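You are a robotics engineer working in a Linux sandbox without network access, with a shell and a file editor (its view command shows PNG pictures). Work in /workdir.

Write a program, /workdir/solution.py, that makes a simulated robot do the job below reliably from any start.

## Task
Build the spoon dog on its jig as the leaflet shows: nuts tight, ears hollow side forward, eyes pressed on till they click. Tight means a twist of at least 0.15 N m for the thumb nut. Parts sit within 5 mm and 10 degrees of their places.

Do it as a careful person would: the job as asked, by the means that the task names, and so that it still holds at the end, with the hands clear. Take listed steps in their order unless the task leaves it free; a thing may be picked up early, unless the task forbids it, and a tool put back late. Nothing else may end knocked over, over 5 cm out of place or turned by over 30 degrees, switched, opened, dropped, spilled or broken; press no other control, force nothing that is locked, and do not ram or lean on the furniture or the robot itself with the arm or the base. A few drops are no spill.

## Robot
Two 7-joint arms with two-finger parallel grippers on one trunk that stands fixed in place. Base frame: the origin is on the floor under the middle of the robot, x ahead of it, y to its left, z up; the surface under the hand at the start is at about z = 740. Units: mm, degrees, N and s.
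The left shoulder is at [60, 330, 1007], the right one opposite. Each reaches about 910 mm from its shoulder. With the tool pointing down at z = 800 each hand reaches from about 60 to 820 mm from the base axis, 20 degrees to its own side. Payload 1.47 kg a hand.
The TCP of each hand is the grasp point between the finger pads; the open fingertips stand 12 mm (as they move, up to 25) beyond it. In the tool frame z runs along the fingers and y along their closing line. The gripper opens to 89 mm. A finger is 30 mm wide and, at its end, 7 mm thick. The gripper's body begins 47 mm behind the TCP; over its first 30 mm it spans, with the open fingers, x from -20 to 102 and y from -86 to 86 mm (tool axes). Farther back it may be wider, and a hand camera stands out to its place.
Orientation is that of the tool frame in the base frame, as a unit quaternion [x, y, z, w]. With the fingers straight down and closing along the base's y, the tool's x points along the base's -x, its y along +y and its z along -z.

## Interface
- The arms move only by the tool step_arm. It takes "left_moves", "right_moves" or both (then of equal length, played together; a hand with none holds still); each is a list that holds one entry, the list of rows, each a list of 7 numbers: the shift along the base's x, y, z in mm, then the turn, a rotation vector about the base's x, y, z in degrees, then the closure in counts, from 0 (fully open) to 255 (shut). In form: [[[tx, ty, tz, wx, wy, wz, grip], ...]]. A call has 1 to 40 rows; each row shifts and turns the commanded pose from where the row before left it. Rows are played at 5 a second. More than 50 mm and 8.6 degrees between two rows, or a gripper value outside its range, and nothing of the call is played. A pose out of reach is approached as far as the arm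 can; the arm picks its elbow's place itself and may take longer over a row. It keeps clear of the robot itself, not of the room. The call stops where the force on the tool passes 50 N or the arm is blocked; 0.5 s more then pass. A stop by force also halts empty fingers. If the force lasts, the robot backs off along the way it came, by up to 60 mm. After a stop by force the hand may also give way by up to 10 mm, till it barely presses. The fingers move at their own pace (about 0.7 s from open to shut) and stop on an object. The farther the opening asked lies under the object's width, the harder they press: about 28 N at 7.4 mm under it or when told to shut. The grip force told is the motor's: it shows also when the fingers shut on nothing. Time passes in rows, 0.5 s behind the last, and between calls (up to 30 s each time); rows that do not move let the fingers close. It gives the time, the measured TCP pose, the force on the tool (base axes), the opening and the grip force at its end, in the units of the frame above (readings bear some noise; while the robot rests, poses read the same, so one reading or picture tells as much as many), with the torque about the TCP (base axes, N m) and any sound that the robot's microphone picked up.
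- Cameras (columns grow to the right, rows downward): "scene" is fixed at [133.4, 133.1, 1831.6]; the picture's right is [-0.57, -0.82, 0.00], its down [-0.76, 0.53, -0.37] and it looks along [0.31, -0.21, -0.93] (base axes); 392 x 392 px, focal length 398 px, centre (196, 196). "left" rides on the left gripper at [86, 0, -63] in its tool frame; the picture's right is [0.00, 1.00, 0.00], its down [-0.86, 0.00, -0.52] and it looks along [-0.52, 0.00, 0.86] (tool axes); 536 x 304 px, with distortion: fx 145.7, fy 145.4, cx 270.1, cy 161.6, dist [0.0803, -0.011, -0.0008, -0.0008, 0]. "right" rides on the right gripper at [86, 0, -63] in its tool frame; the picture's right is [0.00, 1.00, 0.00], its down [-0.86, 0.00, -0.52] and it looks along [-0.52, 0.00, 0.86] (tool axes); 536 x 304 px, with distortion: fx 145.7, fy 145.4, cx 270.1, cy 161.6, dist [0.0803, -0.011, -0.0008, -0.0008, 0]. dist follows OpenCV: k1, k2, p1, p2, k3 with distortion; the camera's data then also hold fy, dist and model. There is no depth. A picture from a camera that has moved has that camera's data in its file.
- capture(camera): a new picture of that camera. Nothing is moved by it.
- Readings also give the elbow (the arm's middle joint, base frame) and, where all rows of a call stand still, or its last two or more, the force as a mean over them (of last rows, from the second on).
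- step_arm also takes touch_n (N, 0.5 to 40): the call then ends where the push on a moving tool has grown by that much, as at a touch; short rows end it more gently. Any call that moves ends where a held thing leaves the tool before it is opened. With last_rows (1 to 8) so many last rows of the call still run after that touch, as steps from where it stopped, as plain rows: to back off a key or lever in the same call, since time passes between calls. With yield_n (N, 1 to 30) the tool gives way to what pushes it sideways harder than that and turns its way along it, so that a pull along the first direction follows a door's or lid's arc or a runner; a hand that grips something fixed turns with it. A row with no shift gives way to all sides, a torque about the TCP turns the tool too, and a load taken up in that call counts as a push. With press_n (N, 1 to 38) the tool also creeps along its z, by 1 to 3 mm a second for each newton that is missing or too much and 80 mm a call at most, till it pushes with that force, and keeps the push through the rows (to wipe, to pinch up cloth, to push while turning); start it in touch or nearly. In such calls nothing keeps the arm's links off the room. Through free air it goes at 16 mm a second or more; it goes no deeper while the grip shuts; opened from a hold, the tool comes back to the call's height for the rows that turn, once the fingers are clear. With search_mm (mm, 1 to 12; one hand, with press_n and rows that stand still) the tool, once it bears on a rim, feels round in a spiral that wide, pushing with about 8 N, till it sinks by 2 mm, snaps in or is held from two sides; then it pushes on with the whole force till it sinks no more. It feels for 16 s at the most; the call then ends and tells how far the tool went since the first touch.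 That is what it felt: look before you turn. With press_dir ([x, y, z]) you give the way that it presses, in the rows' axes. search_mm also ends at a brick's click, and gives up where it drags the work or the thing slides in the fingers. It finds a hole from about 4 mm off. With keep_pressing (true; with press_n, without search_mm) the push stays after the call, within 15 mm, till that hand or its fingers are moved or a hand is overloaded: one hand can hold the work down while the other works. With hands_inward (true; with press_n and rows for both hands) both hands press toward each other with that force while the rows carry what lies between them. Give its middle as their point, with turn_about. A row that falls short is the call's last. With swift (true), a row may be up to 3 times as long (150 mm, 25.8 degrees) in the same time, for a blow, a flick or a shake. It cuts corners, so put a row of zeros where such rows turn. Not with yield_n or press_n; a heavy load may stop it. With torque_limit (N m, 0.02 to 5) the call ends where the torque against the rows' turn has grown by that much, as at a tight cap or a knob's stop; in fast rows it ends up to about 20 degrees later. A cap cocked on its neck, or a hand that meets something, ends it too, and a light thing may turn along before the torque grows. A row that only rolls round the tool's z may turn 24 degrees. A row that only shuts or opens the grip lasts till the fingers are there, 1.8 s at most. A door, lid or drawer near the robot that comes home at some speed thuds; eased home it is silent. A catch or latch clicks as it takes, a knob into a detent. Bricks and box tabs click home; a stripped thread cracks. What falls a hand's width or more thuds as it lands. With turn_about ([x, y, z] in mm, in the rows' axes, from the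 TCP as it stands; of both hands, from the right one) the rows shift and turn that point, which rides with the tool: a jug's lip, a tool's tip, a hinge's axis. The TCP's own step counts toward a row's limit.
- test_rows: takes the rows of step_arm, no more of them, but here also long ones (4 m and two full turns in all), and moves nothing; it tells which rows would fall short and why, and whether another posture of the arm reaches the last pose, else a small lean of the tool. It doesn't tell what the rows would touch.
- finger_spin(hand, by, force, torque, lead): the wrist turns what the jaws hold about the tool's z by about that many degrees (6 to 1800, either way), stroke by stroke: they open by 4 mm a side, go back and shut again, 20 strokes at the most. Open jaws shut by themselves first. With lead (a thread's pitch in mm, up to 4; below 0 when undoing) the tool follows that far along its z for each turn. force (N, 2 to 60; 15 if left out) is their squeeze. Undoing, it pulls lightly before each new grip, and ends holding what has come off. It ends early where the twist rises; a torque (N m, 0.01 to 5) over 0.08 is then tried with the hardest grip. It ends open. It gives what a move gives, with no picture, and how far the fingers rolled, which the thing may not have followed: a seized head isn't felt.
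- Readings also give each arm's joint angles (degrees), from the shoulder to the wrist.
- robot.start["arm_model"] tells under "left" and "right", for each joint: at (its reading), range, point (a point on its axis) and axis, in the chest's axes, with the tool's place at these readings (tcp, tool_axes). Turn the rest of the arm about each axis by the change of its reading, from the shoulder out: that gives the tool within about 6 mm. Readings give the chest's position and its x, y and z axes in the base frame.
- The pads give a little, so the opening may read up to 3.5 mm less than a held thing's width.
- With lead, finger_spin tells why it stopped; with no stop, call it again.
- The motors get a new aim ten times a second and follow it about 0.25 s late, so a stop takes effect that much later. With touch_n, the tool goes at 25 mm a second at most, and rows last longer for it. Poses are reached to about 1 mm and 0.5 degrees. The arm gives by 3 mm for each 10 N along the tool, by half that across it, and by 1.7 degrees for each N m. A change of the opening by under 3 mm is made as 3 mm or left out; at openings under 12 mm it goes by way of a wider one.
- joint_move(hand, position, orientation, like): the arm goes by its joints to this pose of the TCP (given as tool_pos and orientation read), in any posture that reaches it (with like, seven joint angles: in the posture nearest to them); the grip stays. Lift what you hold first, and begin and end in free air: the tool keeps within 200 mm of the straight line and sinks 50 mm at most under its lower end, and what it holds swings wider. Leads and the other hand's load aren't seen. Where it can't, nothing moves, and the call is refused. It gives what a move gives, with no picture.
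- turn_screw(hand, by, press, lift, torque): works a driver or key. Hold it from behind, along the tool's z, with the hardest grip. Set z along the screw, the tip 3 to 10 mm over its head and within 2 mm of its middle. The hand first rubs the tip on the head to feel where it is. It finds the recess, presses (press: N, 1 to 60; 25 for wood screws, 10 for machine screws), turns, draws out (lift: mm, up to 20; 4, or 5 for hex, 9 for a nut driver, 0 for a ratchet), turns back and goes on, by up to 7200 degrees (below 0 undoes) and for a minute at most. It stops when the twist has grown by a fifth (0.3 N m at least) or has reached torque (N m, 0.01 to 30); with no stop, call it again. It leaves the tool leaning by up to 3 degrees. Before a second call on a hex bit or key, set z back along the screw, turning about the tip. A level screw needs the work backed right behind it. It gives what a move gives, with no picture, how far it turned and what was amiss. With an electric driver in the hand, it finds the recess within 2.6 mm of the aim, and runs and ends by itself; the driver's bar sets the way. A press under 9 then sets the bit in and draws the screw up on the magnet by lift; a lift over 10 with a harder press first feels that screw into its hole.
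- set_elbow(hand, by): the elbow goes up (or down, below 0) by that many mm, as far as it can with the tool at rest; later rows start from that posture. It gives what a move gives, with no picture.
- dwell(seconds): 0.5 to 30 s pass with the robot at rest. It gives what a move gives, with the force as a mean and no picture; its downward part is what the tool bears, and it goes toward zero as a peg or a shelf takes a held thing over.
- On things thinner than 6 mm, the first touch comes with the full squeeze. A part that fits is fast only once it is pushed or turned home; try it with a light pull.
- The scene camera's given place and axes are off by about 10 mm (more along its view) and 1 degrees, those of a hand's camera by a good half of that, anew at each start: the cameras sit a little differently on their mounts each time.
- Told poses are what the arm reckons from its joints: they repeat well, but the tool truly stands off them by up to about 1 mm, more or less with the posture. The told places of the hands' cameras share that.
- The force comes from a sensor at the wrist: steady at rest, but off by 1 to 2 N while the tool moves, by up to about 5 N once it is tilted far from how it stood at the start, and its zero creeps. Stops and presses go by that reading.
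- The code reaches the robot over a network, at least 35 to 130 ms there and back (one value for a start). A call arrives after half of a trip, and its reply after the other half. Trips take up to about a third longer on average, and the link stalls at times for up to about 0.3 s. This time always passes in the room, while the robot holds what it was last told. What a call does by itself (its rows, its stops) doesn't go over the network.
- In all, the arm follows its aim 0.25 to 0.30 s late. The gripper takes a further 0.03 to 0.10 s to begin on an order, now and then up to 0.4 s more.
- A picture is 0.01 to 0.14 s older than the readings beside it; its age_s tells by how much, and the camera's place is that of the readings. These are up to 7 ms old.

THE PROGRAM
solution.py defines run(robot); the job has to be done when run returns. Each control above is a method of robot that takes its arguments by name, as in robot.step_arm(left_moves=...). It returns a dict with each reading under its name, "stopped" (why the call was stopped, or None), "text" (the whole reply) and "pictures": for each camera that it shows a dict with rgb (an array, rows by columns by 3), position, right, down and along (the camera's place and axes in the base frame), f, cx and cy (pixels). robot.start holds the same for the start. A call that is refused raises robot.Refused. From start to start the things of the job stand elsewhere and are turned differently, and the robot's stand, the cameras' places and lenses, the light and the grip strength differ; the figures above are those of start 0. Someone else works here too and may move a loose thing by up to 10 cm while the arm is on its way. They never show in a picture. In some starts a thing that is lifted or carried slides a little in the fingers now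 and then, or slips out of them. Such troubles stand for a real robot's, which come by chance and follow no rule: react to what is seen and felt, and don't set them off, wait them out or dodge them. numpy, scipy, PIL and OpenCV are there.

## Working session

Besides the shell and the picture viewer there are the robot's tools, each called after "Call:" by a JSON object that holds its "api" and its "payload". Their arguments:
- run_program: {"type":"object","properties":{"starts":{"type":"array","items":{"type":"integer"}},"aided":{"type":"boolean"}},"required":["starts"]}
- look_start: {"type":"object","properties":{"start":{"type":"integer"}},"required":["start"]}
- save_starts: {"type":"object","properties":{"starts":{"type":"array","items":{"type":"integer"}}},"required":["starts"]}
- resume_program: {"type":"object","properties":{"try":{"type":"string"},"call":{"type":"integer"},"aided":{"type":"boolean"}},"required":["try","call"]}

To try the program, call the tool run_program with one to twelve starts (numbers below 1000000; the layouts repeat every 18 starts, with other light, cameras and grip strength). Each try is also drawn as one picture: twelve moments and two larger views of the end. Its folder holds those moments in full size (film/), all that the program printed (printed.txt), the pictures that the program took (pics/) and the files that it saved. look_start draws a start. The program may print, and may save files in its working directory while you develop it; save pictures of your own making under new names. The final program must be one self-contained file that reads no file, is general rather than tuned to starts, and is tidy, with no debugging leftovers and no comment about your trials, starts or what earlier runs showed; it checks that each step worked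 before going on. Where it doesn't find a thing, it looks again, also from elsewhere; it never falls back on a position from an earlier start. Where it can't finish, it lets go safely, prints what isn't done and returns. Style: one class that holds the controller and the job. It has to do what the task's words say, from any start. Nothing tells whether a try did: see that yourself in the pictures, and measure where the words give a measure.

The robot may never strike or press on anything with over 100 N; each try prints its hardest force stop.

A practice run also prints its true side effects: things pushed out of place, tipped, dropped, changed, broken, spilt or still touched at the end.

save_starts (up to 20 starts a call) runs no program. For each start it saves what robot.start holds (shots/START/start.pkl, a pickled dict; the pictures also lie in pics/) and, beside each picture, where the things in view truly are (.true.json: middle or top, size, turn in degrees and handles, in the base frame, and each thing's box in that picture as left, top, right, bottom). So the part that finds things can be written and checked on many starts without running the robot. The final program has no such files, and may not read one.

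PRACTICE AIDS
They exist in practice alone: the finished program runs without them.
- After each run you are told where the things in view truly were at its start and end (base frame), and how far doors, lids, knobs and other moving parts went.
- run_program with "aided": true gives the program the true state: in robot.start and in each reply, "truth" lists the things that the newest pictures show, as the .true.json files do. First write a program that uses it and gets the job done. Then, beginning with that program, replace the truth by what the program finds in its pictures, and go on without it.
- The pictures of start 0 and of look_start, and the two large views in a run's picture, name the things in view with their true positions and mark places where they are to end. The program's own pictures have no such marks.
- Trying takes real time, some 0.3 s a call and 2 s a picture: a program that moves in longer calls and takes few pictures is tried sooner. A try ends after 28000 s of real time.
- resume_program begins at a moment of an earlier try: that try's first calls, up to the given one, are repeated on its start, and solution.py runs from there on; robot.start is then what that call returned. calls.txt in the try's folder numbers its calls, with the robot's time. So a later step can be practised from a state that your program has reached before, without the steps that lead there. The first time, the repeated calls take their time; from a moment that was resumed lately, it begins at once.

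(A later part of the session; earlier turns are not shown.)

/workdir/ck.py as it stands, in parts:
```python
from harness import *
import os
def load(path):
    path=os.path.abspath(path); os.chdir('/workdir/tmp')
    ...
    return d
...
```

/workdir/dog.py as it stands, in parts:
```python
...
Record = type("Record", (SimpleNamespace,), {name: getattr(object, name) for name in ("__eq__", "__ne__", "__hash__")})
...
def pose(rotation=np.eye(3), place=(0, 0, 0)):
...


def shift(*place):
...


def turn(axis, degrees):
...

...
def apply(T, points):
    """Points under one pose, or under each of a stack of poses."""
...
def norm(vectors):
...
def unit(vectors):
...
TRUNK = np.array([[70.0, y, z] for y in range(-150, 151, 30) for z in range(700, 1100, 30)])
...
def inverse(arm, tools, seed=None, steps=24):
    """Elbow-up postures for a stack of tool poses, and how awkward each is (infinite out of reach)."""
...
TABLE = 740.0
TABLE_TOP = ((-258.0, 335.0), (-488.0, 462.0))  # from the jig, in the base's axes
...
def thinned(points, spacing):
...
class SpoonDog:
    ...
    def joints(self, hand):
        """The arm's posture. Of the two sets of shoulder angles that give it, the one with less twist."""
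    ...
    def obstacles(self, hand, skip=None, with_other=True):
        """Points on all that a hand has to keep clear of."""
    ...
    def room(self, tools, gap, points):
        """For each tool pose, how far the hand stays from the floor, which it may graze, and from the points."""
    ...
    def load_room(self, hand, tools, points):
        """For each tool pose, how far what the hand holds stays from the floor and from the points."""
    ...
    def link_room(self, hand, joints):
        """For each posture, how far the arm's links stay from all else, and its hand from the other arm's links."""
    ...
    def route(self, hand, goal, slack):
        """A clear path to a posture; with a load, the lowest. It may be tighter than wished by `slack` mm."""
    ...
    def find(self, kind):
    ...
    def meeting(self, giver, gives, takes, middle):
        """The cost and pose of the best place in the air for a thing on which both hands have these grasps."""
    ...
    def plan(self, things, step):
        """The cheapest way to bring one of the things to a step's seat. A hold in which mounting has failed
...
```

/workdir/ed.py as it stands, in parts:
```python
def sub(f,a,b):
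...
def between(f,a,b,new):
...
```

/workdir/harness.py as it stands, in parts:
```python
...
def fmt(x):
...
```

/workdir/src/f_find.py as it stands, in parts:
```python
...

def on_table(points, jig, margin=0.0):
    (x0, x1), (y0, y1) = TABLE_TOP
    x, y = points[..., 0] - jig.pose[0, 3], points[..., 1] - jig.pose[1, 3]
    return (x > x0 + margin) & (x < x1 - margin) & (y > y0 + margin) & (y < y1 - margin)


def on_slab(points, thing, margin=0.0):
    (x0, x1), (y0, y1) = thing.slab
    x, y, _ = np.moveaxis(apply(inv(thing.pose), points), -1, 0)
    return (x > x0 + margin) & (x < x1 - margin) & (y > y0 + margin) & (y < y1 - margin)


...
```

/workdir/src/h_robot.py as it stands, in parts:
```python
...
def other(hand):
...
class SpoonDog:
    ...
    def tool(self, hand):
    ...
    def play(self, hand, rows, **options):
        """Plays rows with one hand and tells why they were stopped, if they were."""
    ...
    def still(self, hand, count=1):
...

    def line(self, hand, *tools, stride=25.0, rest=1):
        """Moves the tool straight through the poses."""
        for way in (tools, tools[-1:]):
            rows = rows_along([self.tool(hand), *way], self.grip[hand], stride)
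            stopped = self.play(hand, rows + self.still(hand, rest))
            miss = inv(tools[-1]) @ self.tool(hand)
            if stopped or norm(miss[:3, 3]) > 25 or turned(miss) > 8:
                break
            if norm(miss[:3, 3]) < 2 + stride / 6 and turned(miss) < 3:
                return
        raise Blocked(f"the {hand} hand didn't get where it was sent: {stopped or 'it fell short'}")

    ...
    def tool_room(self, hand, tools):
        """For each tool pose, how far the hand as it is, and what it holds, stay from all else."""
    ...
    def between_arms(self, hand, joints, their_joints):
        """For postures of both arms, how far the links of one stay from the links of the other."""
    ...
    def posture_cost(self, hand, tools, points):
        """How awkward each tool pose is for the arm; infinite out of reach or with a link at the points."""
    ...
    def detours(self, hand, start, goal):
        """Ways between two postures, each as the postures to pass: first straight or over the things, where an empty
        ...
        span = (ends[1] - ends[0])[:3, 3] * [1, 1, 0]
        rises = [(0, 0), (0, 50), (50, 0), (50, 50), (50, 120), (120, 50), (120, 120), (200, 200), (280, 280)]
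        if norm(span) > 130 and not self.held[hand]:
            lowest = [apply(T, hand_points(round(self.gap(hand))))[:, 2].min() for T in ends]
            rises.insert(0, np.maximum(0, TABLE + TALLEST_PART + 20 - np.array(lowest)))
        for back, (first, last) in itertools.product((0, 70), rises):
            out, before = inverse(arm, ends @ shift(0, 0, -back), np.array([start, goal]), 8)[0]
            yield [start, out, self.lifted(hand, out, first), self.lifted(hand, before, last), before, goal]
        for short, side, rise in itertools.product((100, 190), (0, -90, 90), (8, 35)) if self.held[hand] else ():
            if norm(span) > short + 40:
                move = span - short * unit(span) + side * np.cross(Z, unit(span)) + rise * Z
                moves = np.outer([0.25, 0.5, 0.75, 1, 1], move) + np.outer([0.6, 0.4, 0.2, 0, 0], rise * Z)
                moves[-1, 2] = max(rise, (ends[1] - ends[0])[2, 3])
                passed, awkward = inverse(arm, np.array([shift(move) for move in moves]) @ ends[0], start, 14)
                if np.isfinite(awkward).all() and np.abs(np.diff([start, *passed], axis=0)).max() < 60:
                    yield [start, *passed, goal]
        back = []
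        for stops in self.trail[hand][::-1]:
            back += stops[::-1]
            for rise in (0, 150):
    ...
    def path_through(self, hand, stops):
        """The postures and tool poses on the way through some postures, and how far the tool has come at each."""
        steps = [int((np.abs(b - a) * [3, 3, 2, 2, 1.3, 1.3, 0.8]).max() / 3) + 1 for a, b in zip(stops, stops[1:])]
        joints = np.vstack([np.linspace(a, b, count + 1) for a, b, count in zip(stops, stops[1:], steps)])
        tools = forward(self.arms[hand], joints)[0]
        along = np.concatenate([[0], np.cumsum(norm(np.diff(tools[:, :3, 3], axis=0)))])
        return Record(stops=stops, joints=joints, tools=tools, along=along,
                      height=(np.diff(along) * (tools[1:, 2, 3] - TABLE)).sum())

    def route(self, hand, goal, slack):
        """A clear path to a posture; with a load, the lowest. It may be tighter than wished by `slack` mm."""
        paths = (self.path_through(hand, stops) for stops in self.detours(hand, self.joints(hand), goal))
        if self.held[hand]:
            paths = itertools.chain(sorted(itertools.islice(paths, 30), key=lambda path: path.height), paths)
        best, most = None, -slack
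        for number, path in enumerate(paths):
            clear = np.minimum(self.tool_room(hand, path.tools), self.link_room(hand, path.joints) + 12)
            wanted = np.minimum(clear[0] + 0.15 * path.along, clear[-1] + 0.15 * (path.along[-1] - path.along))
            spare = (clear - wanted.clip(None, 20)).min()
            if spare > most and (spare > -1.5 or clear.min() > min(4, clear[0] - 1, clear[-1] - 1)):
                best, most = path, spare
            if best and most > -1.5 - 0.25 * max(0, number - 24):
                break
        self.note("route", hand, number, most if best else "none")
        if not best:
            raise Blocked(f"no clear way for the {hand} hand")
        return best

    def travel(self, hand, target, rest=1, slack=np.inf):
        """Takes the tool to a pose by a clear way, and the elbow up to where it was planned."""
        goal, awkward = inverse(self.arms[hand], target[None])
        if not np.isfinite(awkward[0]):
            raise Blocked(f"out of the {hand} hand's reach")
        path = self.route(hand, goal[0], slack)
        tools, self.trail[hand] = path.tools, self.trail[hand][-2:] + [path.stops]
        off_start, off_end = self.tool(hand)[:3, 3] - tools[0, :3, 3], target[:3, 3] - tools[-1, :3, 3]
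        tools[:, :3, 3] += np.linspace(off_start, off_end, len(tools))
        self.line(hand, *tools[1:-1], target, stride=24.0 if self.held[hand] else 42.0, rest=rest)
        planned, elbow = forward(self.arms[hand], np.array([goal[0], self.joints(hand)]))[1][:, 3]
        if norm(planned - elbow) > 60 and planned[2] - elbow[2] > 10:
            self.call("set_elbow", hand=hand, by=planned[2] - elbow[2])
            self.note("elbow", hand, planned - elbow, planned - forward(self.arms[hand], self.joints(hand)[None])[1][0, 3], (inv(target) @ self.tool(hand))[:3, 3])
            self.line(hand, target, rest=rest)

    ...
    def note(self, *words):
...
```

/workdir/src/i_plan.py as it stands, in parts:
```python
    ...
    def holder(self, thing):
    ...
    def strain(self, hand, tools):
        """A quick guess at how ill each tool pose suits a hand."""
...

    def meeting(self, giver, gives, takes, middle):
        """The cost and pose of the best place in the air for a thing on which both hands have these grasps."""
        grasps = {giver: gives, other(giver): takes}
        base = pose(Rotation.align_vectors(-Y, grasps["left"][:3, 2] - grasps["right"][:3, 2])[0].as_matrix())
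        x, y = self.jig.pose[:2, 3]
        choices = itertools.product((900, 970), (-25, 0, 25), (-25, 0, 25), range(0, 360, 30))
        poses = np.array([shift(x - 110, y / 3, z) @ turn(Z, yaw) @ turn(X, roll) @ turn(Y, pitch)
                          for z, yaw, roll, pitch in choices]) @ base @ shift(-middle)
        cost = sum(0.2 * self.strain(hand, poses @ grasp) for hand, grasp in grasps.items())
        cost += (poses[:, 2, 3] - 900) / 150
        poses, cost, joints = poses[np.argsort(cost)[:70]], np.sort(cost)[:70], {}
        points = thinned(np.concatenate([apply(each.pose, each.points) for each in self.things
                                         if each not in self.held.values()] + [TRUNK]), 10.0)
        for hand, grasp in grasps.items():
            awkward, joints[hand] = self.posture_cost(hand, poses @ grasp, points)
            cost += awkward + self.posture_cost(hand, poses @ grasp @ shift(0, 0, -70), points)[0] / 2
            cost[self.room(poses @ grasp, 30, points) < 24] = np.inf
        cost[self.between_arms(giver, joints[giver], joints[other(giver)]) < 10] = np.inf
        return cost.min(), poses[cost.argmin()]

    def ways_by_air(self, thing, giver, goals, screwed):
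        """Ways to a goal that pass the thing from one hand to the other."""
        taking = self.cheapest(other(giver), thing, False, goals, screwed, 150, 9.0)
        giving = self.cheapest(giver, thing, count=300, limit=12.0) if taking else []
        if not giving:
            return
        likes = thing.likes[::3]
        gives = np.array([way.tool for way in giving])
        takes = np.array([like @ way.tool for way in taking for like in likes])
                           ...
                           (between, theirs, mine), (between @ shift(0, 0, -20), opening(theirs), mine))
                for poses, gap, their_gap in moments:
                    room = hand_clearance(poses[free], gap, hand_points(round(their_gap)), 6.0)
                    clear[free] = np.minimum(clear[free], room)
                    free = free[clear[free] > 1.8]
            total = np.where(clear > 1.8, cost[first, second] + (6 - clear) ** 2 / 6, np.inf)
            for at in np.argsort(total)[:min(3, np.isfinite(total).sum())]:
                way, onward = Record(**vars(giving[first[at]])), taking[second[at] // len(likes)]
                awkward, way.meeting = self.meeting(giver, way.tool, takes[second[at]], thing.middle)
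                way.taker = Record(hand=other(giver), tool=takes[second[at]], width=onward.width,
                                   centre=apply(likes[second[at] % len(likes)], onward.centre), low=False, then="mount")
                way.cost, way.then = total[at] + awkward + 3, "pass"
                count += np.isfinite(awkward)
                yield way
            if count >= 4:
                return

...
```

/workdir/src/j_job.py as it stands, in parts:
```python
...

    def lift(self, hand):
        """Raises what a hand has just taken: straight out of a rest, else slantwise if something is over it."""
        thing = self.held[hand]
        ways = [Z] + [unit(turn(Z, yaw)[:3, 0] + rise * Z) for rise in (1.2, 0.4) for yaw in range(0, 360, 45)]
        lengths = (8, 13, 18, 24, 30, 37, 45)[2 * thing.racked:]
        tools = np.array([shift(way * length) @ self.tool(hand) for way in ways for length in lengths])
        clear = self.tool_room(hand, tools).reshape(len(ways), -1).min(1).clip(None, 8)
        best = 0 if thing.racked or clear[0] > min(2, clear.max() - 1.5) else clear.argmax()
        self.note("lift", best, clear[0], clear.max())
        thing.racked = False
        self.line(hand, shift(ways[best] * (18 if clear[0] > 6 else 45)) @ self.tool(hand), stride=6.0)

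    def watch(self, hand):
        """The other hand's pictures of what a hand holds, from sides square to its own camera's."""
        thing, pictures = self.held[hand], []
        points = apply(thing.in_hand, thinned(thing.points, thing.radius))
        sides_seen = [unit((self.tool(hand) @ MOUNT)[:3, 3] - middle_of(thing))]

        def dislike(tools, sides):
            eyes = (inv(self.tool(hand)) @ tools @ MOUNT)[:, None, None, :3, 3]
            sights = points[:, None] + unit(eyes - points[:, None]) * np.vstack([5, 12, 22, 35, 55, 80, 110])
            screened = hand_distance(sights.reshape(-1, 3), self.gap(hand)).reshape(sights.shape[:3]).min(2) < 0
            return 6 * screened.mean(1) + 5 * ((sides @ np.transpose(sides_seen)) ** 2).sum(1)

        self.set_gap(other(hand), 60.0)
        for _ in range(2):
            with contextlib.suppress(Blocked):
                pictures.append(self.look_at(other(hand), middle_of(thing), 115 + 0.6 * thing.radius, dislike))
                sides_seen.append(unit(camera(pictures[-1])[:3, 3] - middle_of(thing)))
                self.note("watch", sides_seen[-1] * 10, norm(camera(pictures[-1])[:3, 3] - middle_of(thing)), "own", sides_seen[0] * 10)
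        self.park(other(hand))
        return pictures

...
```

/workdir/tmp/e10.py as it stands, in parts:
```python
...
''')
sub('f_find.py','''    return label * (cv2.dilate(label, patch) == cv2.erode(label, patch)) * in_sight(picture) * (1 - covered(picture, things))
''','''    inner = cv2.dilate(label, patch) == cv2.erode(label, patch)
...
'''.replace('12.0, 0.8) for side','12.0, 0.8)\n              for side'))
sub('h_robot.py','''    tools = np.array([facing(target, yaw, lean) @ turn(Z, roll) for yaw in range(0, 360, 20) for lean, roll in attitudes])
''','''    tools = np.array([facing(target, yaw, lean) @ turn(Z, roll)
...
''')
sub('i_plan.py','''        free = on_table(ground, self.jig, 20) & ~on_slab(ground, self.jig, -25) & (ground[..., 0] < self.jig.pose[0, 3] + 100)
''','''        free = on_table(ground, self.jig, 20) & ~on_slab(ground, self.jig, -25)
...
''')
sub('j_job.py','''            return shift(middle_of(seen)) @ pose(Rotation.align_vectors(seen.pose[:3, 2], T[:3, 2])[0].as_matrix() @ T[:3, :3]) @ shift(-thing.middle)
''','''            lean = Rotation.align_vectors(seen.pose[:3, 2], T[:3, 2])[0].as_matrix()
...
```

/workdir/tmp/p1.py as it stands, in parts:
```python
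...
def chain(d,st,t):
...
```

```bash
cd /workdir; W=220 X="agree\|elbow\|board\|watch" ./lg 030_start28 70 40; cat > solution.py <<'E'
def run(robot):
    s=robot.start
    print({k:v for k,v in s.items() if k.startswith('right') or k in('clock','stopped')})
E
```

```text
[74 p26] found ((nut 0.72 [511 21.0 759]) (nut 0.71 [446 -131 749]) (left hind leg 0.67 [895 -107 795]) (nut 0.66 [449 105 749]) (left front leg 0.62 [722 -155 795]) (right hind leg 0.61 [647 37.0 791]) (right front leg 
[74 p26] found ((eye 0.72 [424 -204 747]) (eye 0.66 [626 -33.0 747]))
[74 p26] ===== spine
[74 p26] way spine right pass 9.28 width 3.00 tip [29.6 -5.8 1.2] z [0.3 -1.0 0.0] leans (18)
[81 p29] locate spine 0.69 was 0.58 [-0.1 -1.9 0.3 -0.9 -0.1 -0.5]
[83 p29] at grasp spine [-0.4 -0.2 0.2]
[84 p29] closed 2.90 for 3.00 (1.80 1.00 0.20)
[84 p29] lift 4 0.63 2.27
[85 p29] way spine right pass 6.75 width 3.00 tip [29.9 -5.7 1.2] z [0.3 -1.0 0.0] leans ()
[85 p29] route right 32 -0.22
[93 p32] in hand spine 0 0 0.56 1146 [2.4 -0.7 -1.3] [2.0 2.9 2.8]
[93 p32]    truth [-1.2 0.6 0.1] tilt 50.21 49
[93 p32] way spine right pass 6.93 width 3.00 tip [27.6 -7.6 2.2] z [0.2 -1.0 0.0] leans ()
[100 p35] in hand spine 0 0 0.54 1165 [-0.4 -0.1 0.7] [-0.6 -0.3 -0.0]
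[100 p35]    truth [-1.3 0.4 0.4] tilt 70.29 70
[107 p38] locate spine 0.65 was 0.58 [-0.0 -0.4 -0.4 -0.6 -0.1 0.3]
[109 p38] at grasp spine [-0.8 0.3 -0.0]
[110 p38] closed 6.00 for 6.10 (-0.40 0.10 -0.50)
[112 p38] --- mount
[119 p41] align jig 0.70 1777 [0.2 -1.3 -0.7 -0.0 -0.0 0.2]
[127 p43] in hand spine 0 0 0.66 2103 [-0.9 -0.0 0.7] [0.4 0.6 0.3]
[127 p43]    truth [-1.6 -1.0 -1.4] tilt 0.72 0
[130 p43]   peck [0.0 0.0] [-0.1 0.2 2.2]
[130 p43]   in after 1 spine [-0.1 0.2 2.2]
[131 p43]   down [0.5 0.1 0.6] True (0.10 -0.10 0.40)
[137 p45] inspect spine 0.69 922 [0.1 0.3 1.0] [-0.4 -0.0 -0.1]
[137 p45] END 387 MB
```

Call:
{"api": "resume_program", "payload": {"try": "029_start28", "call": 87}}

```text
start 28: the program ran to its end; ended at 157 s after 0 calls; force stops 1, the hardest at 66 N; side effects: none; picture: runs/031_start28/film.png
truly, at the start (base frame, mm): spoon spine middle [566.0, 208.0, 760.0], turned 20.0 degrees; spoon tongue middle [617.0, 531.0, 768.0], turned -94.0 degrees; spoon skull middle [521.0, 526.0, 779.0], turned -94.0 degrees; right hind leg middle [647.0, 37.0, 791.0], turned -2.0 degrees; left hind leg middle [895.0, -106.0, 795.0], turned 147.0 degrees; right front leg middle [767.0, -29.0, 791.0], turned -94.0 degrees; left front leg middle [722.0, -153.0, 795.0], turned -153.0 degrees; spoon ear middle [550.0, 25.0, 780.0], turned -90.0 degrees; spoon ear middle [550.0, -25.0, 780.0], turned -90.0 degrees; spoon tail middle [550.0, -86.0, 793.0], turned -90.0 degrees; spacer ring middle [550.0, -130.0, 759.0], turned -90.0 degrees; spacer ring middle [550.0, -175.0, 759.0], turned -90.0 degrees; thumb nut middle [447.0, -131.0, 749.0], turned 95.0 degrees; thumb nut middle [512.0, 21.0, 759.0], turned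 5.0 degrees; thumb nut middle [449.0, 105.0, 749.0], turned 46.0 degrees; bead eye middle [426.0, -204.0, 746.0], turned -139.0 degrees
truly, at the end (base frame, mm): spoon spine middle [576.0, 191.0, 760.0], turned 29.0 degrees; spoon tongue middle [617.0, 531.0, 768.0], turned -94.0 degrees; spoon skull middle [521.0, 526.0, 779.0], turned -94.0 degrees; right hind leg middle [647.0, 37.0, 791.0], turned -2.0 degrees; left hind leg middle [895.0, -106.0, 795.0], turned 147.0 degrees; right front leg middle [767.0, -29.0, 791.0], turned -94.0 degrees; left front leg middle [722.0, -153.0, 795.0], turned -153.0 degrees; spoon ear middle [550.0, 25.0, 780.0], turned -90.0 degrees; spoon ear middle [550.0, -25.0, 780.0], turned -90.0 degrees; spoon tail middle [550.0, -86.0, 793.0], turned -90.0 degrees; spacer ring middle [550.0, -130.0, 759.0], turned -90.0 degrees; spacer ring middle [550.0, -175.0, 759.0], turned -90.0 degrees; thumb nut middle [447.0, -131.0, 749.0], turned 95.0 degrees; thumb nut middle [512.0, 21.0, 759.0], turned 5.0 degrees; thumb nut middle [449.0, 105.0, 749.0], turned 46.0 degrees; bead eye middle [426.0, -204.0, 746.0], turned -139.0 degrees
{'stopped': 'stopped in row 4 (right hand): the held thing left the tool; the commanded pose is now the measured one', 'clock': 157.3, 'right_tool_pos': [553.3, 180.2, 879.7], 'right_orientation': [0.968, 0.167, 0.125, -0.137], 'right_ft_force': [0.1, 0.0, 0.4], 'right_ft_torque': [-0.01, 0.03, 0.01], 'right_finger_gap': 0.0, 'right_gripper_force': 23.0, 'right_joint angles': [39.7, 38.2, 6.9, 85.1, 0.9, 36.0, 24.1], 'right_elbow': [227.1, -183.1, 1205.0], "right joints allow a turn about the tool's z of": [170.0, -230.0]}
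```

Call:
{"api": "resume_program", "payload": {"try": "029_start28", "call": 86}}

```text
start 28: the program ran to its end; ended at 154 s after 0 calls; force stops 1, the hardest at 66 N; side effects: sd back is still touched; picture: runs/032_start28/film.png
truly, at the start (base frame, mm): spoon spine middle [566.0, 208.0, 760.0], turned 20.0 degrees; spoon tongue middle [617.0, 531.0, 768.0], turned -94.0 degrees; spoon skull middle [521.0, 526.0, 779.0], turned -94.0 degrees; right hind leg middle [647.0, 37.0, 791.0], turned -2.0 degrees; left hind leg middle [895.0, -106.0, 795.0], turned 147.0 degrees; right front leg middle [767.0, -29.0, 791.0], turned -94.0 degrees; left front leg middle [722.0, -153.0, 795.0], turned -153.0 degrees; spoon ear middle [550.0, 25.0, 780.0], turned -90.0 degrees; spoon ear middle [550.0, -25.0, 780.0], turned -90.0 degrees; spoon tail middle [550.0, -86.0, 793.0], turned -90.0 degrees; spacer ring middle [550.0, -130.0, 759.0], turned -90.0 degrees; spacer ring middle [550.0, -175.0, 759.0], turned -90.0 degrees; thumb nut middle [447.0, -131.0, 749.0], turned 95.0 degrees; thumb nut middle [512.0, 21.0, 759.0], turned 5.0 degrees; thumb nut middle [449.0, 105.0, 749.0], turned 46.0 degrees; bead eye middle [426.0, -204.0, 746.0], turned -139.0 degrees
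truly, at the end (base frame, mm): spoon spine middle [573.0, 194.0, 794.0], turned 25.0 degrees; spoon tongue middle [617.0, 531.0, 768.0], turned -94.0 degrees; spoon skull middle [521.0, 526.0, 779.0], turned -94.0 degrees; right hind leg middle [647.0, 37.0, 791.0], turned -2.0 degrees; left hind leg middle [895.0, -106.0, 795.0], turned 147.0 degrees; right front leg middle [767.0, -29.0, 791.0], turned -94.0 degrees; left front leg middle [722.0, -153.0, 795.0], turned -153.0 degrees; spoon ear middle [550.0, 25.0, 780.0], turned -90.0 degrees; spoon ear middle [550.0, -25.0, 780.0], turned -90.0 degrees; spoon tail middle [550.0, -86.0, 793.0], turned -90.0 degrees; spacer ring middle [550.0, -130.0, 759.0], turned -90.0 degrees; spacer ring middle [550.0, -175.0, 759.0], turned -90.0 degrees; thumb nut middle [447.0, -131.0, 749.0], turned 95.0 degrees; thumb nut middle [512.0, 21.0, 759.0], turned 5.0 degrees; thumb nut middle [449.0, 105.0, 749.0], turned 46.0 degrees; bead eye middle [426.0, -204.0, 746.0], turned -139.0 degrees
{'stopped': 'stopped in row 3 (right hand): the force on the tool passed its limit at 66 N (the readings are from after the stop); the commanded pose is now the measured one', 'clock': 153.6, 'right_tool_pos': [582.6, 215.3, 831.3], 'right_orientation': [0.968, 0.168, 0.126, -0.139], 'right_ft_force': [1.6, 1.9, 0.9], 'right_ft_torque': [0.11, -0.19, 0.15], 'right_finger_gap': 3.6, 'right_gripper_force': 25.6, 'right_joint angles': [41.3, 52.1, 6.1, 69.6, 0.1, 37.4, 24.3], 'right_elbow': [254.1, -152.1, 1146.0], "right joints allow a turn about the tool's z of": [170.0, -220.0]}
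```

```bash
cd /workdir; ./cl 030_start28 82 87 right; cat > tmp/q6.py <<'E'
from ck import *
d=load('runs/030_start28/c85.pkl'); d.note=lambda *w:print(*[fmt(x) for x in w])
print('jig',d.jig.pose[:3,3]); s=d.find(SPINE); print(s.pose)
w=d.plan([s],d.steps[0]); T=w.meeting@inv(s.in_hand)
goal=inverse(d.arms['right'],T[None])[0][0]
p=d.route('right',goal,np.inf)
pts=d.obstacles('right')
for i in range(0,min(40,len(p.tools)),2): print(fmt(p.tools[i][:3,3]),fmt(p.tools[i][:3,2]),fmt(d.room(p.tools[i:i+1],3,pts)),fmt(d.load_room('right',p.tools[i:i+1],pts)),fmt(d.link_room('right',p.joints[i:i+1])))
E
./py tmp/q6.py
```

```text
82 step_arm {} " tool_pos: [578.0, 232.5, 804.4] ft_force: [-0.3, -0.3, 0.3] finger_gap: 13.7
83 step_arm {'touch_n': 5.0} " tool_pos: [581.2, 238.5, 781.1] ft_force: [0.0, -0.1, 0.2] finger_gap: 13.7
84 step_arm {} " tool_pos: [581.7, 238.7, 781.4] ft_force: [1.8, 1.0, 0.2] finger_gap: 2.9
85 step_arm {} " tool_pos: [562.1, 258.2, 815.6] ft_force: [0.0, -0.2, -0.7] finger_gap: 2.9
86 step_arm {} " tool_pos: [528.5, 68.6, 877.4] ft_force: [-0.5, -0.6, 0.6] finger_gap: 2.9
jig [669.4 253.  751.1]
[[  0.9   0.1   0.3 537.8]
 [  0.3  -0.2  -0.9 254.5]
 [ -0.    1.   -0.2 799.4]
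 [  0.    0.    0.    1. ]]
route right 17 -0.22
[562 258 816] [0.2 0.3 -1.0] [25.0] [16.9] [164]
[562 258 819] [0.2 0.3 -1.0] [25.0] [17.0] [167]
[558 257 827] [0.1 0.3 -1.0] [25.0] [21.2] [175]
[553 255 836] [0.1 0.3 -1.0] [25.0] [22.6] [182]
[549 254 845] [0.1 0.3 -1.0] [25.0] [24.1] [182]
[544 252 853] [0.1 0.3 -1.0] [25.0] [26.4] [182]
[539 249 861] [0.1 0.3 -1.0] [25.0] [29.3] [182]
[534 247 869] [0.1 0.3 -1.0] [25.0] [87.5] [182]
[528 244 877] [0.1 0.3 -1.0] [25.0] [95.3] [182]
[523 241 884] [0.1 0.3 -1.0] [25.0] [103] [182]
[517 238 892] [0.1 0.3 -1.0] [25.0] [110] [182]
[511 234 899] [0.1 0.3 -1.0] [25.0] [117] [182]
[505 230 906] [0.1 0.3 -1.0] [25.0] [124] [182]
[499 226 912] [0.1 0.3 -1.0] [25.0] [131] [182]
[493 222 919] [0.1 0.3 -1.0] [25.0] [137] [182]
[487 217 925] [0.1 0.3 -1.0] [25.0] [144] [182]
[480 212 931] [0.1 0.3 -1.0] [25.0] [149] [182]
[474 207 937] [0.1 0.3 -1.0] [25.0] [155] [182]
[470 204 939] [0.2 0.3 -1.0] [25.0] [158] [182]
[486 191 932] [0.2 0.3 -0.9] [25.0] [145] [182]
```

```bash
cd /workdir; export OPENBLAS_NUM_THREADS=1 OMP_NUM_THREADS=1
cat > tmp/e11.py <<'E'
from ed import *
between('f_find.py','def on_table(','def on_slab(','''def from_rim(points, jig):
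    """How far points lie within the table's rim."""
    (x0, x1), (y0, y1) = TABLE_TOP
    x, y = points[..., 0] - jig.pose[0, 3], points[..., 1] - jig.pose[1, 3]
    return np.minimum(np.minimum(x - x0, x1 - x), np.minimum(y - y0, y1 - y))


def on_table(points, jig, margin=0.0):
    return from_rim(points, jig) > margin


def fall_risk(points, jig):
    """How ill it would be to drop a thing at these points: it falls harder from higher up, and may roll off."""
    height = np.maximum(points[..., 2] - TABLE, 0)
    return height / 100 + 25 * np.exp(-from_rim(points, jig).clip(0) / (25 + height / 4))


''')
sub('h_robot.py','''    def line(self, hand, *tools, stride=25.0, rest=1):
''','''    def line(self, hand, *tools, stride=25.0, rest=1, **options):
''')
sub('h_robot.py','''            stopped = self.play(hand, rows + self.still(hand, rest))
''','''            stopped = self.play(hand, rows + self.still(hand, rest), **options)
''')
sub('h_robot.py','''        for short, side, rise in itertools.product((100, 190), (0, -90, 90), (8, 35)) if self.held[hand] else ():
            if norm(span) > short + 40:
                move = span - short * unit(span) + side * np.cross(Z, unit(span)) + rise * Z
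''','''        for short, bearing, rise in itertools.product((100, 150, 200), (0, -35, 35, -70, 70), (8, 35)):
            if self.held[hand] and norm(span) > short + 20:
                move = span - short * apply(turn(Z, bearing), unit(span)) + rise * Z
''')
between('h_robot.py','        return Record(stops=stops, joints=joints','        best, most = None','''        return Record(stops=stops, joints=joints, tools=tools, along=along)

    def route(self, hand, goal, slack):
        """A clear path to a posture, which may be tighter than wished by `slack` mm. A load is carried low and away
        from the table's rim."""
        paths = (self.path_through(hand, stops) for stops in self.detours(hand, self.joints(hand), goal))
        if self.held[hand]:
            load = apply(self.held[hand].in_hand, self.held[hand].middle[None])

            def risk(path):
                return fall_risk(apply(path.tools[1:], load)[:, 0], self.jig) @ np.diff(path.along)

            paths = itertools.chain(sorted(itertools.islice(paths, 48), key=risk), paths)
''')
sub('h_robot.py','''                best, most = path, spare
            if best and most > -1.5 - 0.25 * max(0, number - 24):
''','''                best, most, path.clear = path, spare, clear
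            if best and most > -1.5 - 0.2 * max(0, number - 24):
''')
sub('h_robot.py','''        """Takes the tool to a pose by a clear way, and the elbow up to where it was planned."""
''','''        """Takes the tool to a pose by a clear way, feeling along where that is tight, and the elbow up to where it
        was planned."""
''')
sub('h_robot.py','''        self.line(hand, *tools[1:-1], target, stride=24.0 if self.held[hand] else 42.0, rest=rest)
''','''        tools[-1], tight = target, maximum_filter(path.clear < 8, 7)
        for stretch in np.split(np.arange(len(tools)), np.flatnonzero(np.diff(tight)) + 1):
            if tight[stretch[0]]:
                self.note("tight", hand, path.clear[stretch].min(), path.along[stretch[[0, -1]]], path.along[-1])
                self.line(hand, *tools[stretch], stride=6.0, rest=rest, touch_n=12)
            else:
                self.line(hand, *tools[stretch], stride=24.0 if self.held[hand] else 42.0, rest=rest)
''')
between('j_job.py','    def lift(self, hand):','    def watch(','''    def lift(self, hand):
        """Raises what a hand has just taken: straight out of a rest, else slantwise away from what is near it."""
        thing = self.held[hand]
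        ways = [Z] + [unit(turn(Z, yaw)[:3, 0] + rise * Z) for rise in (1.2, 0.4) for yaw in range(0, 360, 45)]
        lengths = (8, 13, 18, 24, 30, 37, 45)[2 * thing.racked:]
        tools = np.array([shift(way * length) @ self.tool(hand) for way in ways for length in lengths])
        clear = self.tool_room(hand, tools).reshape(len(ways), -1).clip(None, 12)
        free = clear[0].min() > 6 and clear[0, 2:].min() > 10
        worth = clear.min(1) + 0.4 * clear[:, -1] + 2 * (np.arange(len(ways)) == 0)
        best = 0 if free or thing.racked else worth.argmax()
        self.note("lift", best, clear[0].min(), clear[best].min(), clear[best, -1])
        thing.racked = False
        self.line(hand, shift(ways[best] * (18 if free else 45)) @ self.tool(hand), stride=6.0)

''')
between('i_plan.py','    def meeting(','    def ways_by_air(','''    def meeting(self, giver, gives, takes, thing):
        """The cost and pose of the best place in the air for a thing on which both hands have these grasps."""
        grasps, joints = {giver: gives, other(giver): takes}, {}
        base = pose(Rotation.align_vectors(-Y, grasps["left"][:3, 2] - grasps["right"][:3, 2])[0].as_matrix())
        x, y = self.jig.pose[:2, 3]
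        places = [shift(x - back, y / 3, z) for back, z in ((90, 855), (110, 900), (55, 900), (110, 970), (55, 970))]
        turns = np.array([turn(Z, yaw) @ turn(X, roll) @ turn(Y, pitch)
                          for yaw in (-25, 0, 25) for roll in (-25, 0, 25) for pitch in range(0, 360, 30)])
        poses = np.concatenate([place @ turns @ base @ shift(-thing.middle) for place in places])
        points = thinned(np.concatenate([apply(each.pose, each.points) for each in self.things
                                         if each is not thing and not self.holder(each)] + [TRUNK]), 10.0)
        cost = sum(0.2 * self.strain(hand, poses @ grasp) for hand, grasp in grasps.items())
        cost += 0.3 * fall_risk(apply(poses, thing.middle[None])[:, 0], self.jig) - 1
        load = apply(poses, thinned(thing.points, 12.0))
        cost[np.minimum(cKDTree(points).query(load, distance_upper_bound=30)[0], load[..., 2] - TABLE).min(1) < 30] = np.inf
        for grasp in grasps.values():
            free = np.argsort(cost)[:min(240, np.isfinite(cost).sum())]
            cost[free[self.room(poses[free] @ grasp, 30, points) >= 24]] -= 1000
        cost = np.where(cost < -1500, cost + 2000, np.inf)
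        poses, cost = poses[np.argsort(cost)[:70]], np.sort(cost)[:70]
        for hand, grasp in grasps.items():
            awkward, joints[hand] = self.posture_cost(hand, poses @ grasp, points)
            cost += awkward + self.posture_cost(hand, poses @ grasp @ shift(0, 0, -70), points)[0] / 2
        cost[self.between_arms(giver, joints[giver], joints[other(giver)]) < 10] = np.inf
        return cost.min(), poses[cost.argmin()]

''')
sub('i_plan.py','''        load = apply(poses, thinned(thing.points, 12.0))
        cost[np.minimum(cKDTree(points).query(load, distance_upper_bound=30)[0], load[..., 2] - TABLE).min(1) < 30] = np.inf
        for grasp in grasps.values():
            free = np.argsort(cost)[:min(240, np.isfinite(cost).sum())]
            cost[free[self.room(poses[free] @ grasp, 30, points) >= 24]] -= 1000
        cost = np.where(cost < -1500, cost + 2000, np.inf)
''','''        poses, cost = poses[np.argsort(cost)[:260]], np.sort(cost)[:260]
        load = apply(poses, thinned(thing.points, 12.0))
        clear = np.minimum(cKDTree(points).query(load, distance_upper_bound=30)[0], load[..., 2] - TABLE).min(1)
        for grasp in grasps.values():
            clear[clear >= 24] = self.room(poses[clear >= 24] @ grasp, 30, points)
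        cost[clear < 24] = np.inf
''')
sub('i_plan.py','takes[second[at]], thing.middle)','takes[second[at]], thing)')
E
./py tmp/e11.py; ./rs; python3 final.py; cat tmp/p1.py
```

```text
2758 lines
from ck import *
import glob
def world(s,idx):
    c=sorted(glob.glob(f'/workdir/runs/015_start{s}/c*.pkl'),key=lambda f:int(f.split('/c')[-1][:-4]))[0]
    d=load(c); d.note=lambda *w:None
    for st in d.steps[:idx]:
        t=[t for t in d.things if t.kind is st.kind and not t.placed]
        if not t: t=[make_thing(st.kind,np.eye(4))]; d.things+=t
        t=t[0]; t.pose=d.find(st.support).pose@st.seat; t.placed=True; st.thing=t
    return d
def case(seed,idx,rest):
    rng=np.random.default_rng(seed*1000+idx*10+rest); s=[0,2,3,4,5,7,9,10][rng.integers(8)]; d=world(s,idx); st=d.steps[idx]
    for t in [t for t in d.things if t.kind is st.kind and not t.placed]: d.things.remove(t)
    t=make_thing(st.kind,np.eye(4)); tree=cKDTree(np.concatenate([apply(e.pose,e.points) for e in d.things]))
    while 1:
        t.pose=turn(Z,rng.uniform(0,360))@st.kind.rests[rest]
        t.pose[:2,3]+=d.jig.pose[:2,3]+[rng.uniform(-230,220),rng.uniform(-440,420)]-middle_of(t)[:2]; t.pose[2,3]+=740
        set_down(t,d.things); P=apply(t.pose,t.points); f=floor_under(P,d.things,-1)
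        if np.ptp(f)==0 and tree.query(P[P[:,2]>f+4] if (P[:,2]>f+4).any() else P+4*Z)[0].min()>3 and not (P[:,0]>d.jig.pose[0,3]+110).any()&(abs(P[:,1]-d.jig.pose[1,3])<230).any(): break
    d.things.append(t); return s,d,st,t
def chain(d,st,t):
    out=[]
    for _ in range(8):
        try: w=d.plan([t],st)
        except Trouble as e: return out+['NOWAY']
        if not d.holder(t):
            out.append('%s%.0f(w%.0f)'%(w.hand[0],w.cost,w.width)); t.in_hand=inv(w.tool); t.width,t.centre=w.width,w.centre; d.held[w.hand]=t; t.pose=shift(0,0,45)@w.poses[0]
        elif w.then=='mount': return out+['M%.0f'%w.cost]
        elif w.then=='set down': out.append('S'); d.held[w.hand]=None; t.pose=w.poses[-1].copy(); set_down(t,d.things)
        else: out.append('P(w%.0f)'%w.taker.width); d.held[w.hand]=None; k=w.taker; d.held[k.hand]=t; t.in_hand=inv(k.tool); t.width,t.centre=k.width,k.centre; t.pose=w.meeting
    return out+['LOOP']
IDX=[0,1,4,5,7,9,10,11,13,15]
if __name__=='__main__':
    seed=int(sys.argv[1])
    for idx in eval(sys.argv[2]) if len(sys.argv)>2 else IDX:
        kind=leaflet_steps()[idx].kind
        for r in range(0 if kind in STEADY else 1,len(kind.rests)-6*(kind is SPINE)):
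            s,d,st,t=case(seed,idx,r); t0=time.time(); m=middle_of(t); c=chain(d,st,t)
            print((seed,idx,r),kind.name,'up',fmt(kind.rests[r][2,:3]),'s%d'%s,fmt(m),*c,'%.0fs'%(time.time()-t0),flush=True)
```

```bash
cd /workdir; export OPENBLAS_NUM_THREADS=1 OMP_NUM_THREADS=1; (timeout 560 ./py tmp/p1.py 31 > tmp/p31.out 2>&1 & timeout 560 python3 mock.py 1 > tmp/m1.out 2>&1;  timeout 300 python3 mock.py 4 > tmp/m4.out 2>&1; wait); cut -c1-130 tmp/p31.out; tail -n 1 tmp/m1.out; tail -n 1 tmp/m4.out; grep -h "TROUBLE\|STOPPED\|END\|tight\|route\|blocked" tmp/mock/1/log.txt tmp/mock/4/log.txt | cut -c1-120
```

```text
(31, 0, 1) spine up [0.0 1.0 0.3] s3 [433 81.9 757] r8(w6) P(w6) M0 6s
(31, 0, 2) spine up [0.0 -1.0 0.3] s5 [408 70.6 757] l5(w6) M1 1s
(31, 1, 0) right front leg up [0.0 0.0 1.0] s2 [470 122 791] l3(w16) M0 3s
(31, 1, 1) right front leg up [0.1 -1.0 -0.3] s10 [507 263 754] r13(w2) P(w16) M1 8s
(31, 1, 2) right front leg up [-0.0 1.0 0.2] s4 [692 -108 761] r11(w2) P(w16) M1 7s
(31, 4, 0) left hind leg up [0.0 0.0 1.0] s3 [435 203 795] l5(w16) M1 2s
(31, 4, 1) left hind leg up [-0.0 1.0 -0.2] s2 [760 -216 756] l13(w16) S l5(w16) M1 10s
(31, 4, 2) left hind leg up [-0.2 -1.0 0.2] s3 [488 191 762] l11(w13) M2 6s
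(31, 5, 0) spacer up [0.0 0.0 1.0] s9 [713 -269 743] r5(w18) M1 2s
(31, 5, 1) spacer up [-0.7 -0.7 0.0] s2 [389 357 759] l7(w12) NOWAY 40s
(31, 7, 0) nut up [0.0 0.0 1.0] s0 [604 73.6 749] r7(w23) S r0(w23) M0 17s
(31, 7, 1) nut up [0.0 0.0 -1.0] s0 [605 -334 749] r11(w14) P(w23) M0 4s
(31, 7, 2) nut up [0.1 0.9 0.5] s0 [734 -274 750] r6(w23) S l0(w23) M0 11s
(31, 7, 3) nut up [0.5 0.9 0.0] s10 [748 -146 752] r7(w23) S l1(w23) M0 6s
(31, 9, 1) tail up [-0.9 0.0 0.4] s9 [352 327 754] l10(w14) M4 3s
(31, 9, 2) tail up [0.2 1.0 -0.0] s10 [483 207 745] r13(w2) P(w3) M0 2s
(31, 9, 3) tail up [0.2 -1.0 -0.0] s0 [700 -362 745] r13(w2) P(w3) M0 2s
(31, 9, 4) tail up [0.5 0.8 -0.2] s2 [397 87.1 745] l8(w12) P(w3) M0 5s
(31, 9, 5) tail up [0.5 -0.8 -0.2] s7 [612 -183 745] r8(w6) P(w3) M0 4s
(31, 9, 6) tail up [0.9 -0.0 -0.4] s7 [504 498 755] l10(w6) P(w3) M0 3s
(31, 10, 1) tongue up [0.0 0.0 -1.0] s3 [810 -295 743] r20(w5) P(w13) M2 3s
(31, 10, 2) tongue up [-0.0 -1.0 0.0] s2 [524 456 759] l20(w7) S r14(w2) P(w13) M2 11s
(31, 11, 1) skull up [0.2 0.0 -1.0] s5 [713 370 749] l14(w43) P(w13) M2 5s
(31, 11, 2) skull up [0.1 -1.0 -0.1] s2 [550 339 770] r17(w8) P(w43) M2 3s
(31, 11, 3) skull up [0.2 1.0 -0.2] s7 [680 574 760] l21(w8) S r15(w8) P(w43) M2 10s
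(31, 13, 0) eye up [0.0 0.0 1.0] s7 [360 621 756] l4(w12) M1 1s
(31, 13, 1) eye up [0.5 -0.9 0.0] s4 [590 544 756] l10(w12) M8 6s
(31, 13, 2) eye up [0.0 -0.3 -0.9] s10 [442 646 746] l14(w12) P(w12) S l3(w12) M1 9s
(31, 15, 1) ear up [1.0 0.0 0.0] s5 [577 -247 743] r12(w6) P(w7) M0 4s
(31, 15, 2) ear up [-1.0 0.0 0.1] s9 [625 365 743] l9(w26) M4 2s
The spoon dog is built.
The spoon dog is built.
[74 t119 c29 p29] route left 28 0.00
[164 t309 c47 p55] route right 44 -5.42
[166 t320 c47 p55] tight right 5.15 [886 942] 942.24
[198 t378 c55 p65] route right 31 0.00
[206 t393 c58 p69] route left 40 1.44
[236 t462 c68 p78] route left 70 2.99
[238 t468 c69 p79] route left 29 -1.33
[269 t530 c92 p88] route left 57 none
[269 t530 c92 p88] blocked travel no clear way for the left hand
[269 t530 c93 p88] route left 29 none
[269 t530 c93 p88] blocked travel no clear way for the left hand
[269 t530 c94 p88] route left 40 -4.70
[271 t538 c95 p89] route left 29 none
[271 t538 c95 p89] blocked travel no clear way for the left hand
[273 t542 c97 p90] route left 40 -4.70
[336 t670 c120 p109] route left 59 none
[336 t670 c120 p109] blocked travel no clear way for the left hand
[370 t726 c127 p118] route left 70 -4.01
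[374 t735 c129 p120] route left 37 -4.01
[442 t873 c143 p138] route right 46 1.43
[575 t1150 c183 p175] route left 30 -0.15
[679 t1364 c202 p208] END 401 MB
[94 t164 c45 p38] route left 30 0.00
[148 t267 c67 p54] route right 40 0.00
[171 t317 c71 p60] route left 34 0.00
[234 t434 c87 p80] route left 37 0.00
[267 t502 c95 p90] route right 27 -1.20
[335 t647 c126 p110] tight right 1.11 [0.0 49.2] 431.22
[343 t662 c128 p113] route left 34 0.12
[542 t1049 c173 p170] route right 38 0.00
[572 t1115 c179 p179] route left 30 0.00
[647 t1264 c193 p199] route left 36 -2.93
[751 t1471 c210 p232] END 406 MB
```

```bash
cd /workdir; ./rs; cp -r src bak/src_ctx9c; rm -rf runs/02[0-7]_*/p runs/01*/p; df -h . | tail -1
```

```text
/dev/vda        252G  5.9G   76G   8% /
```

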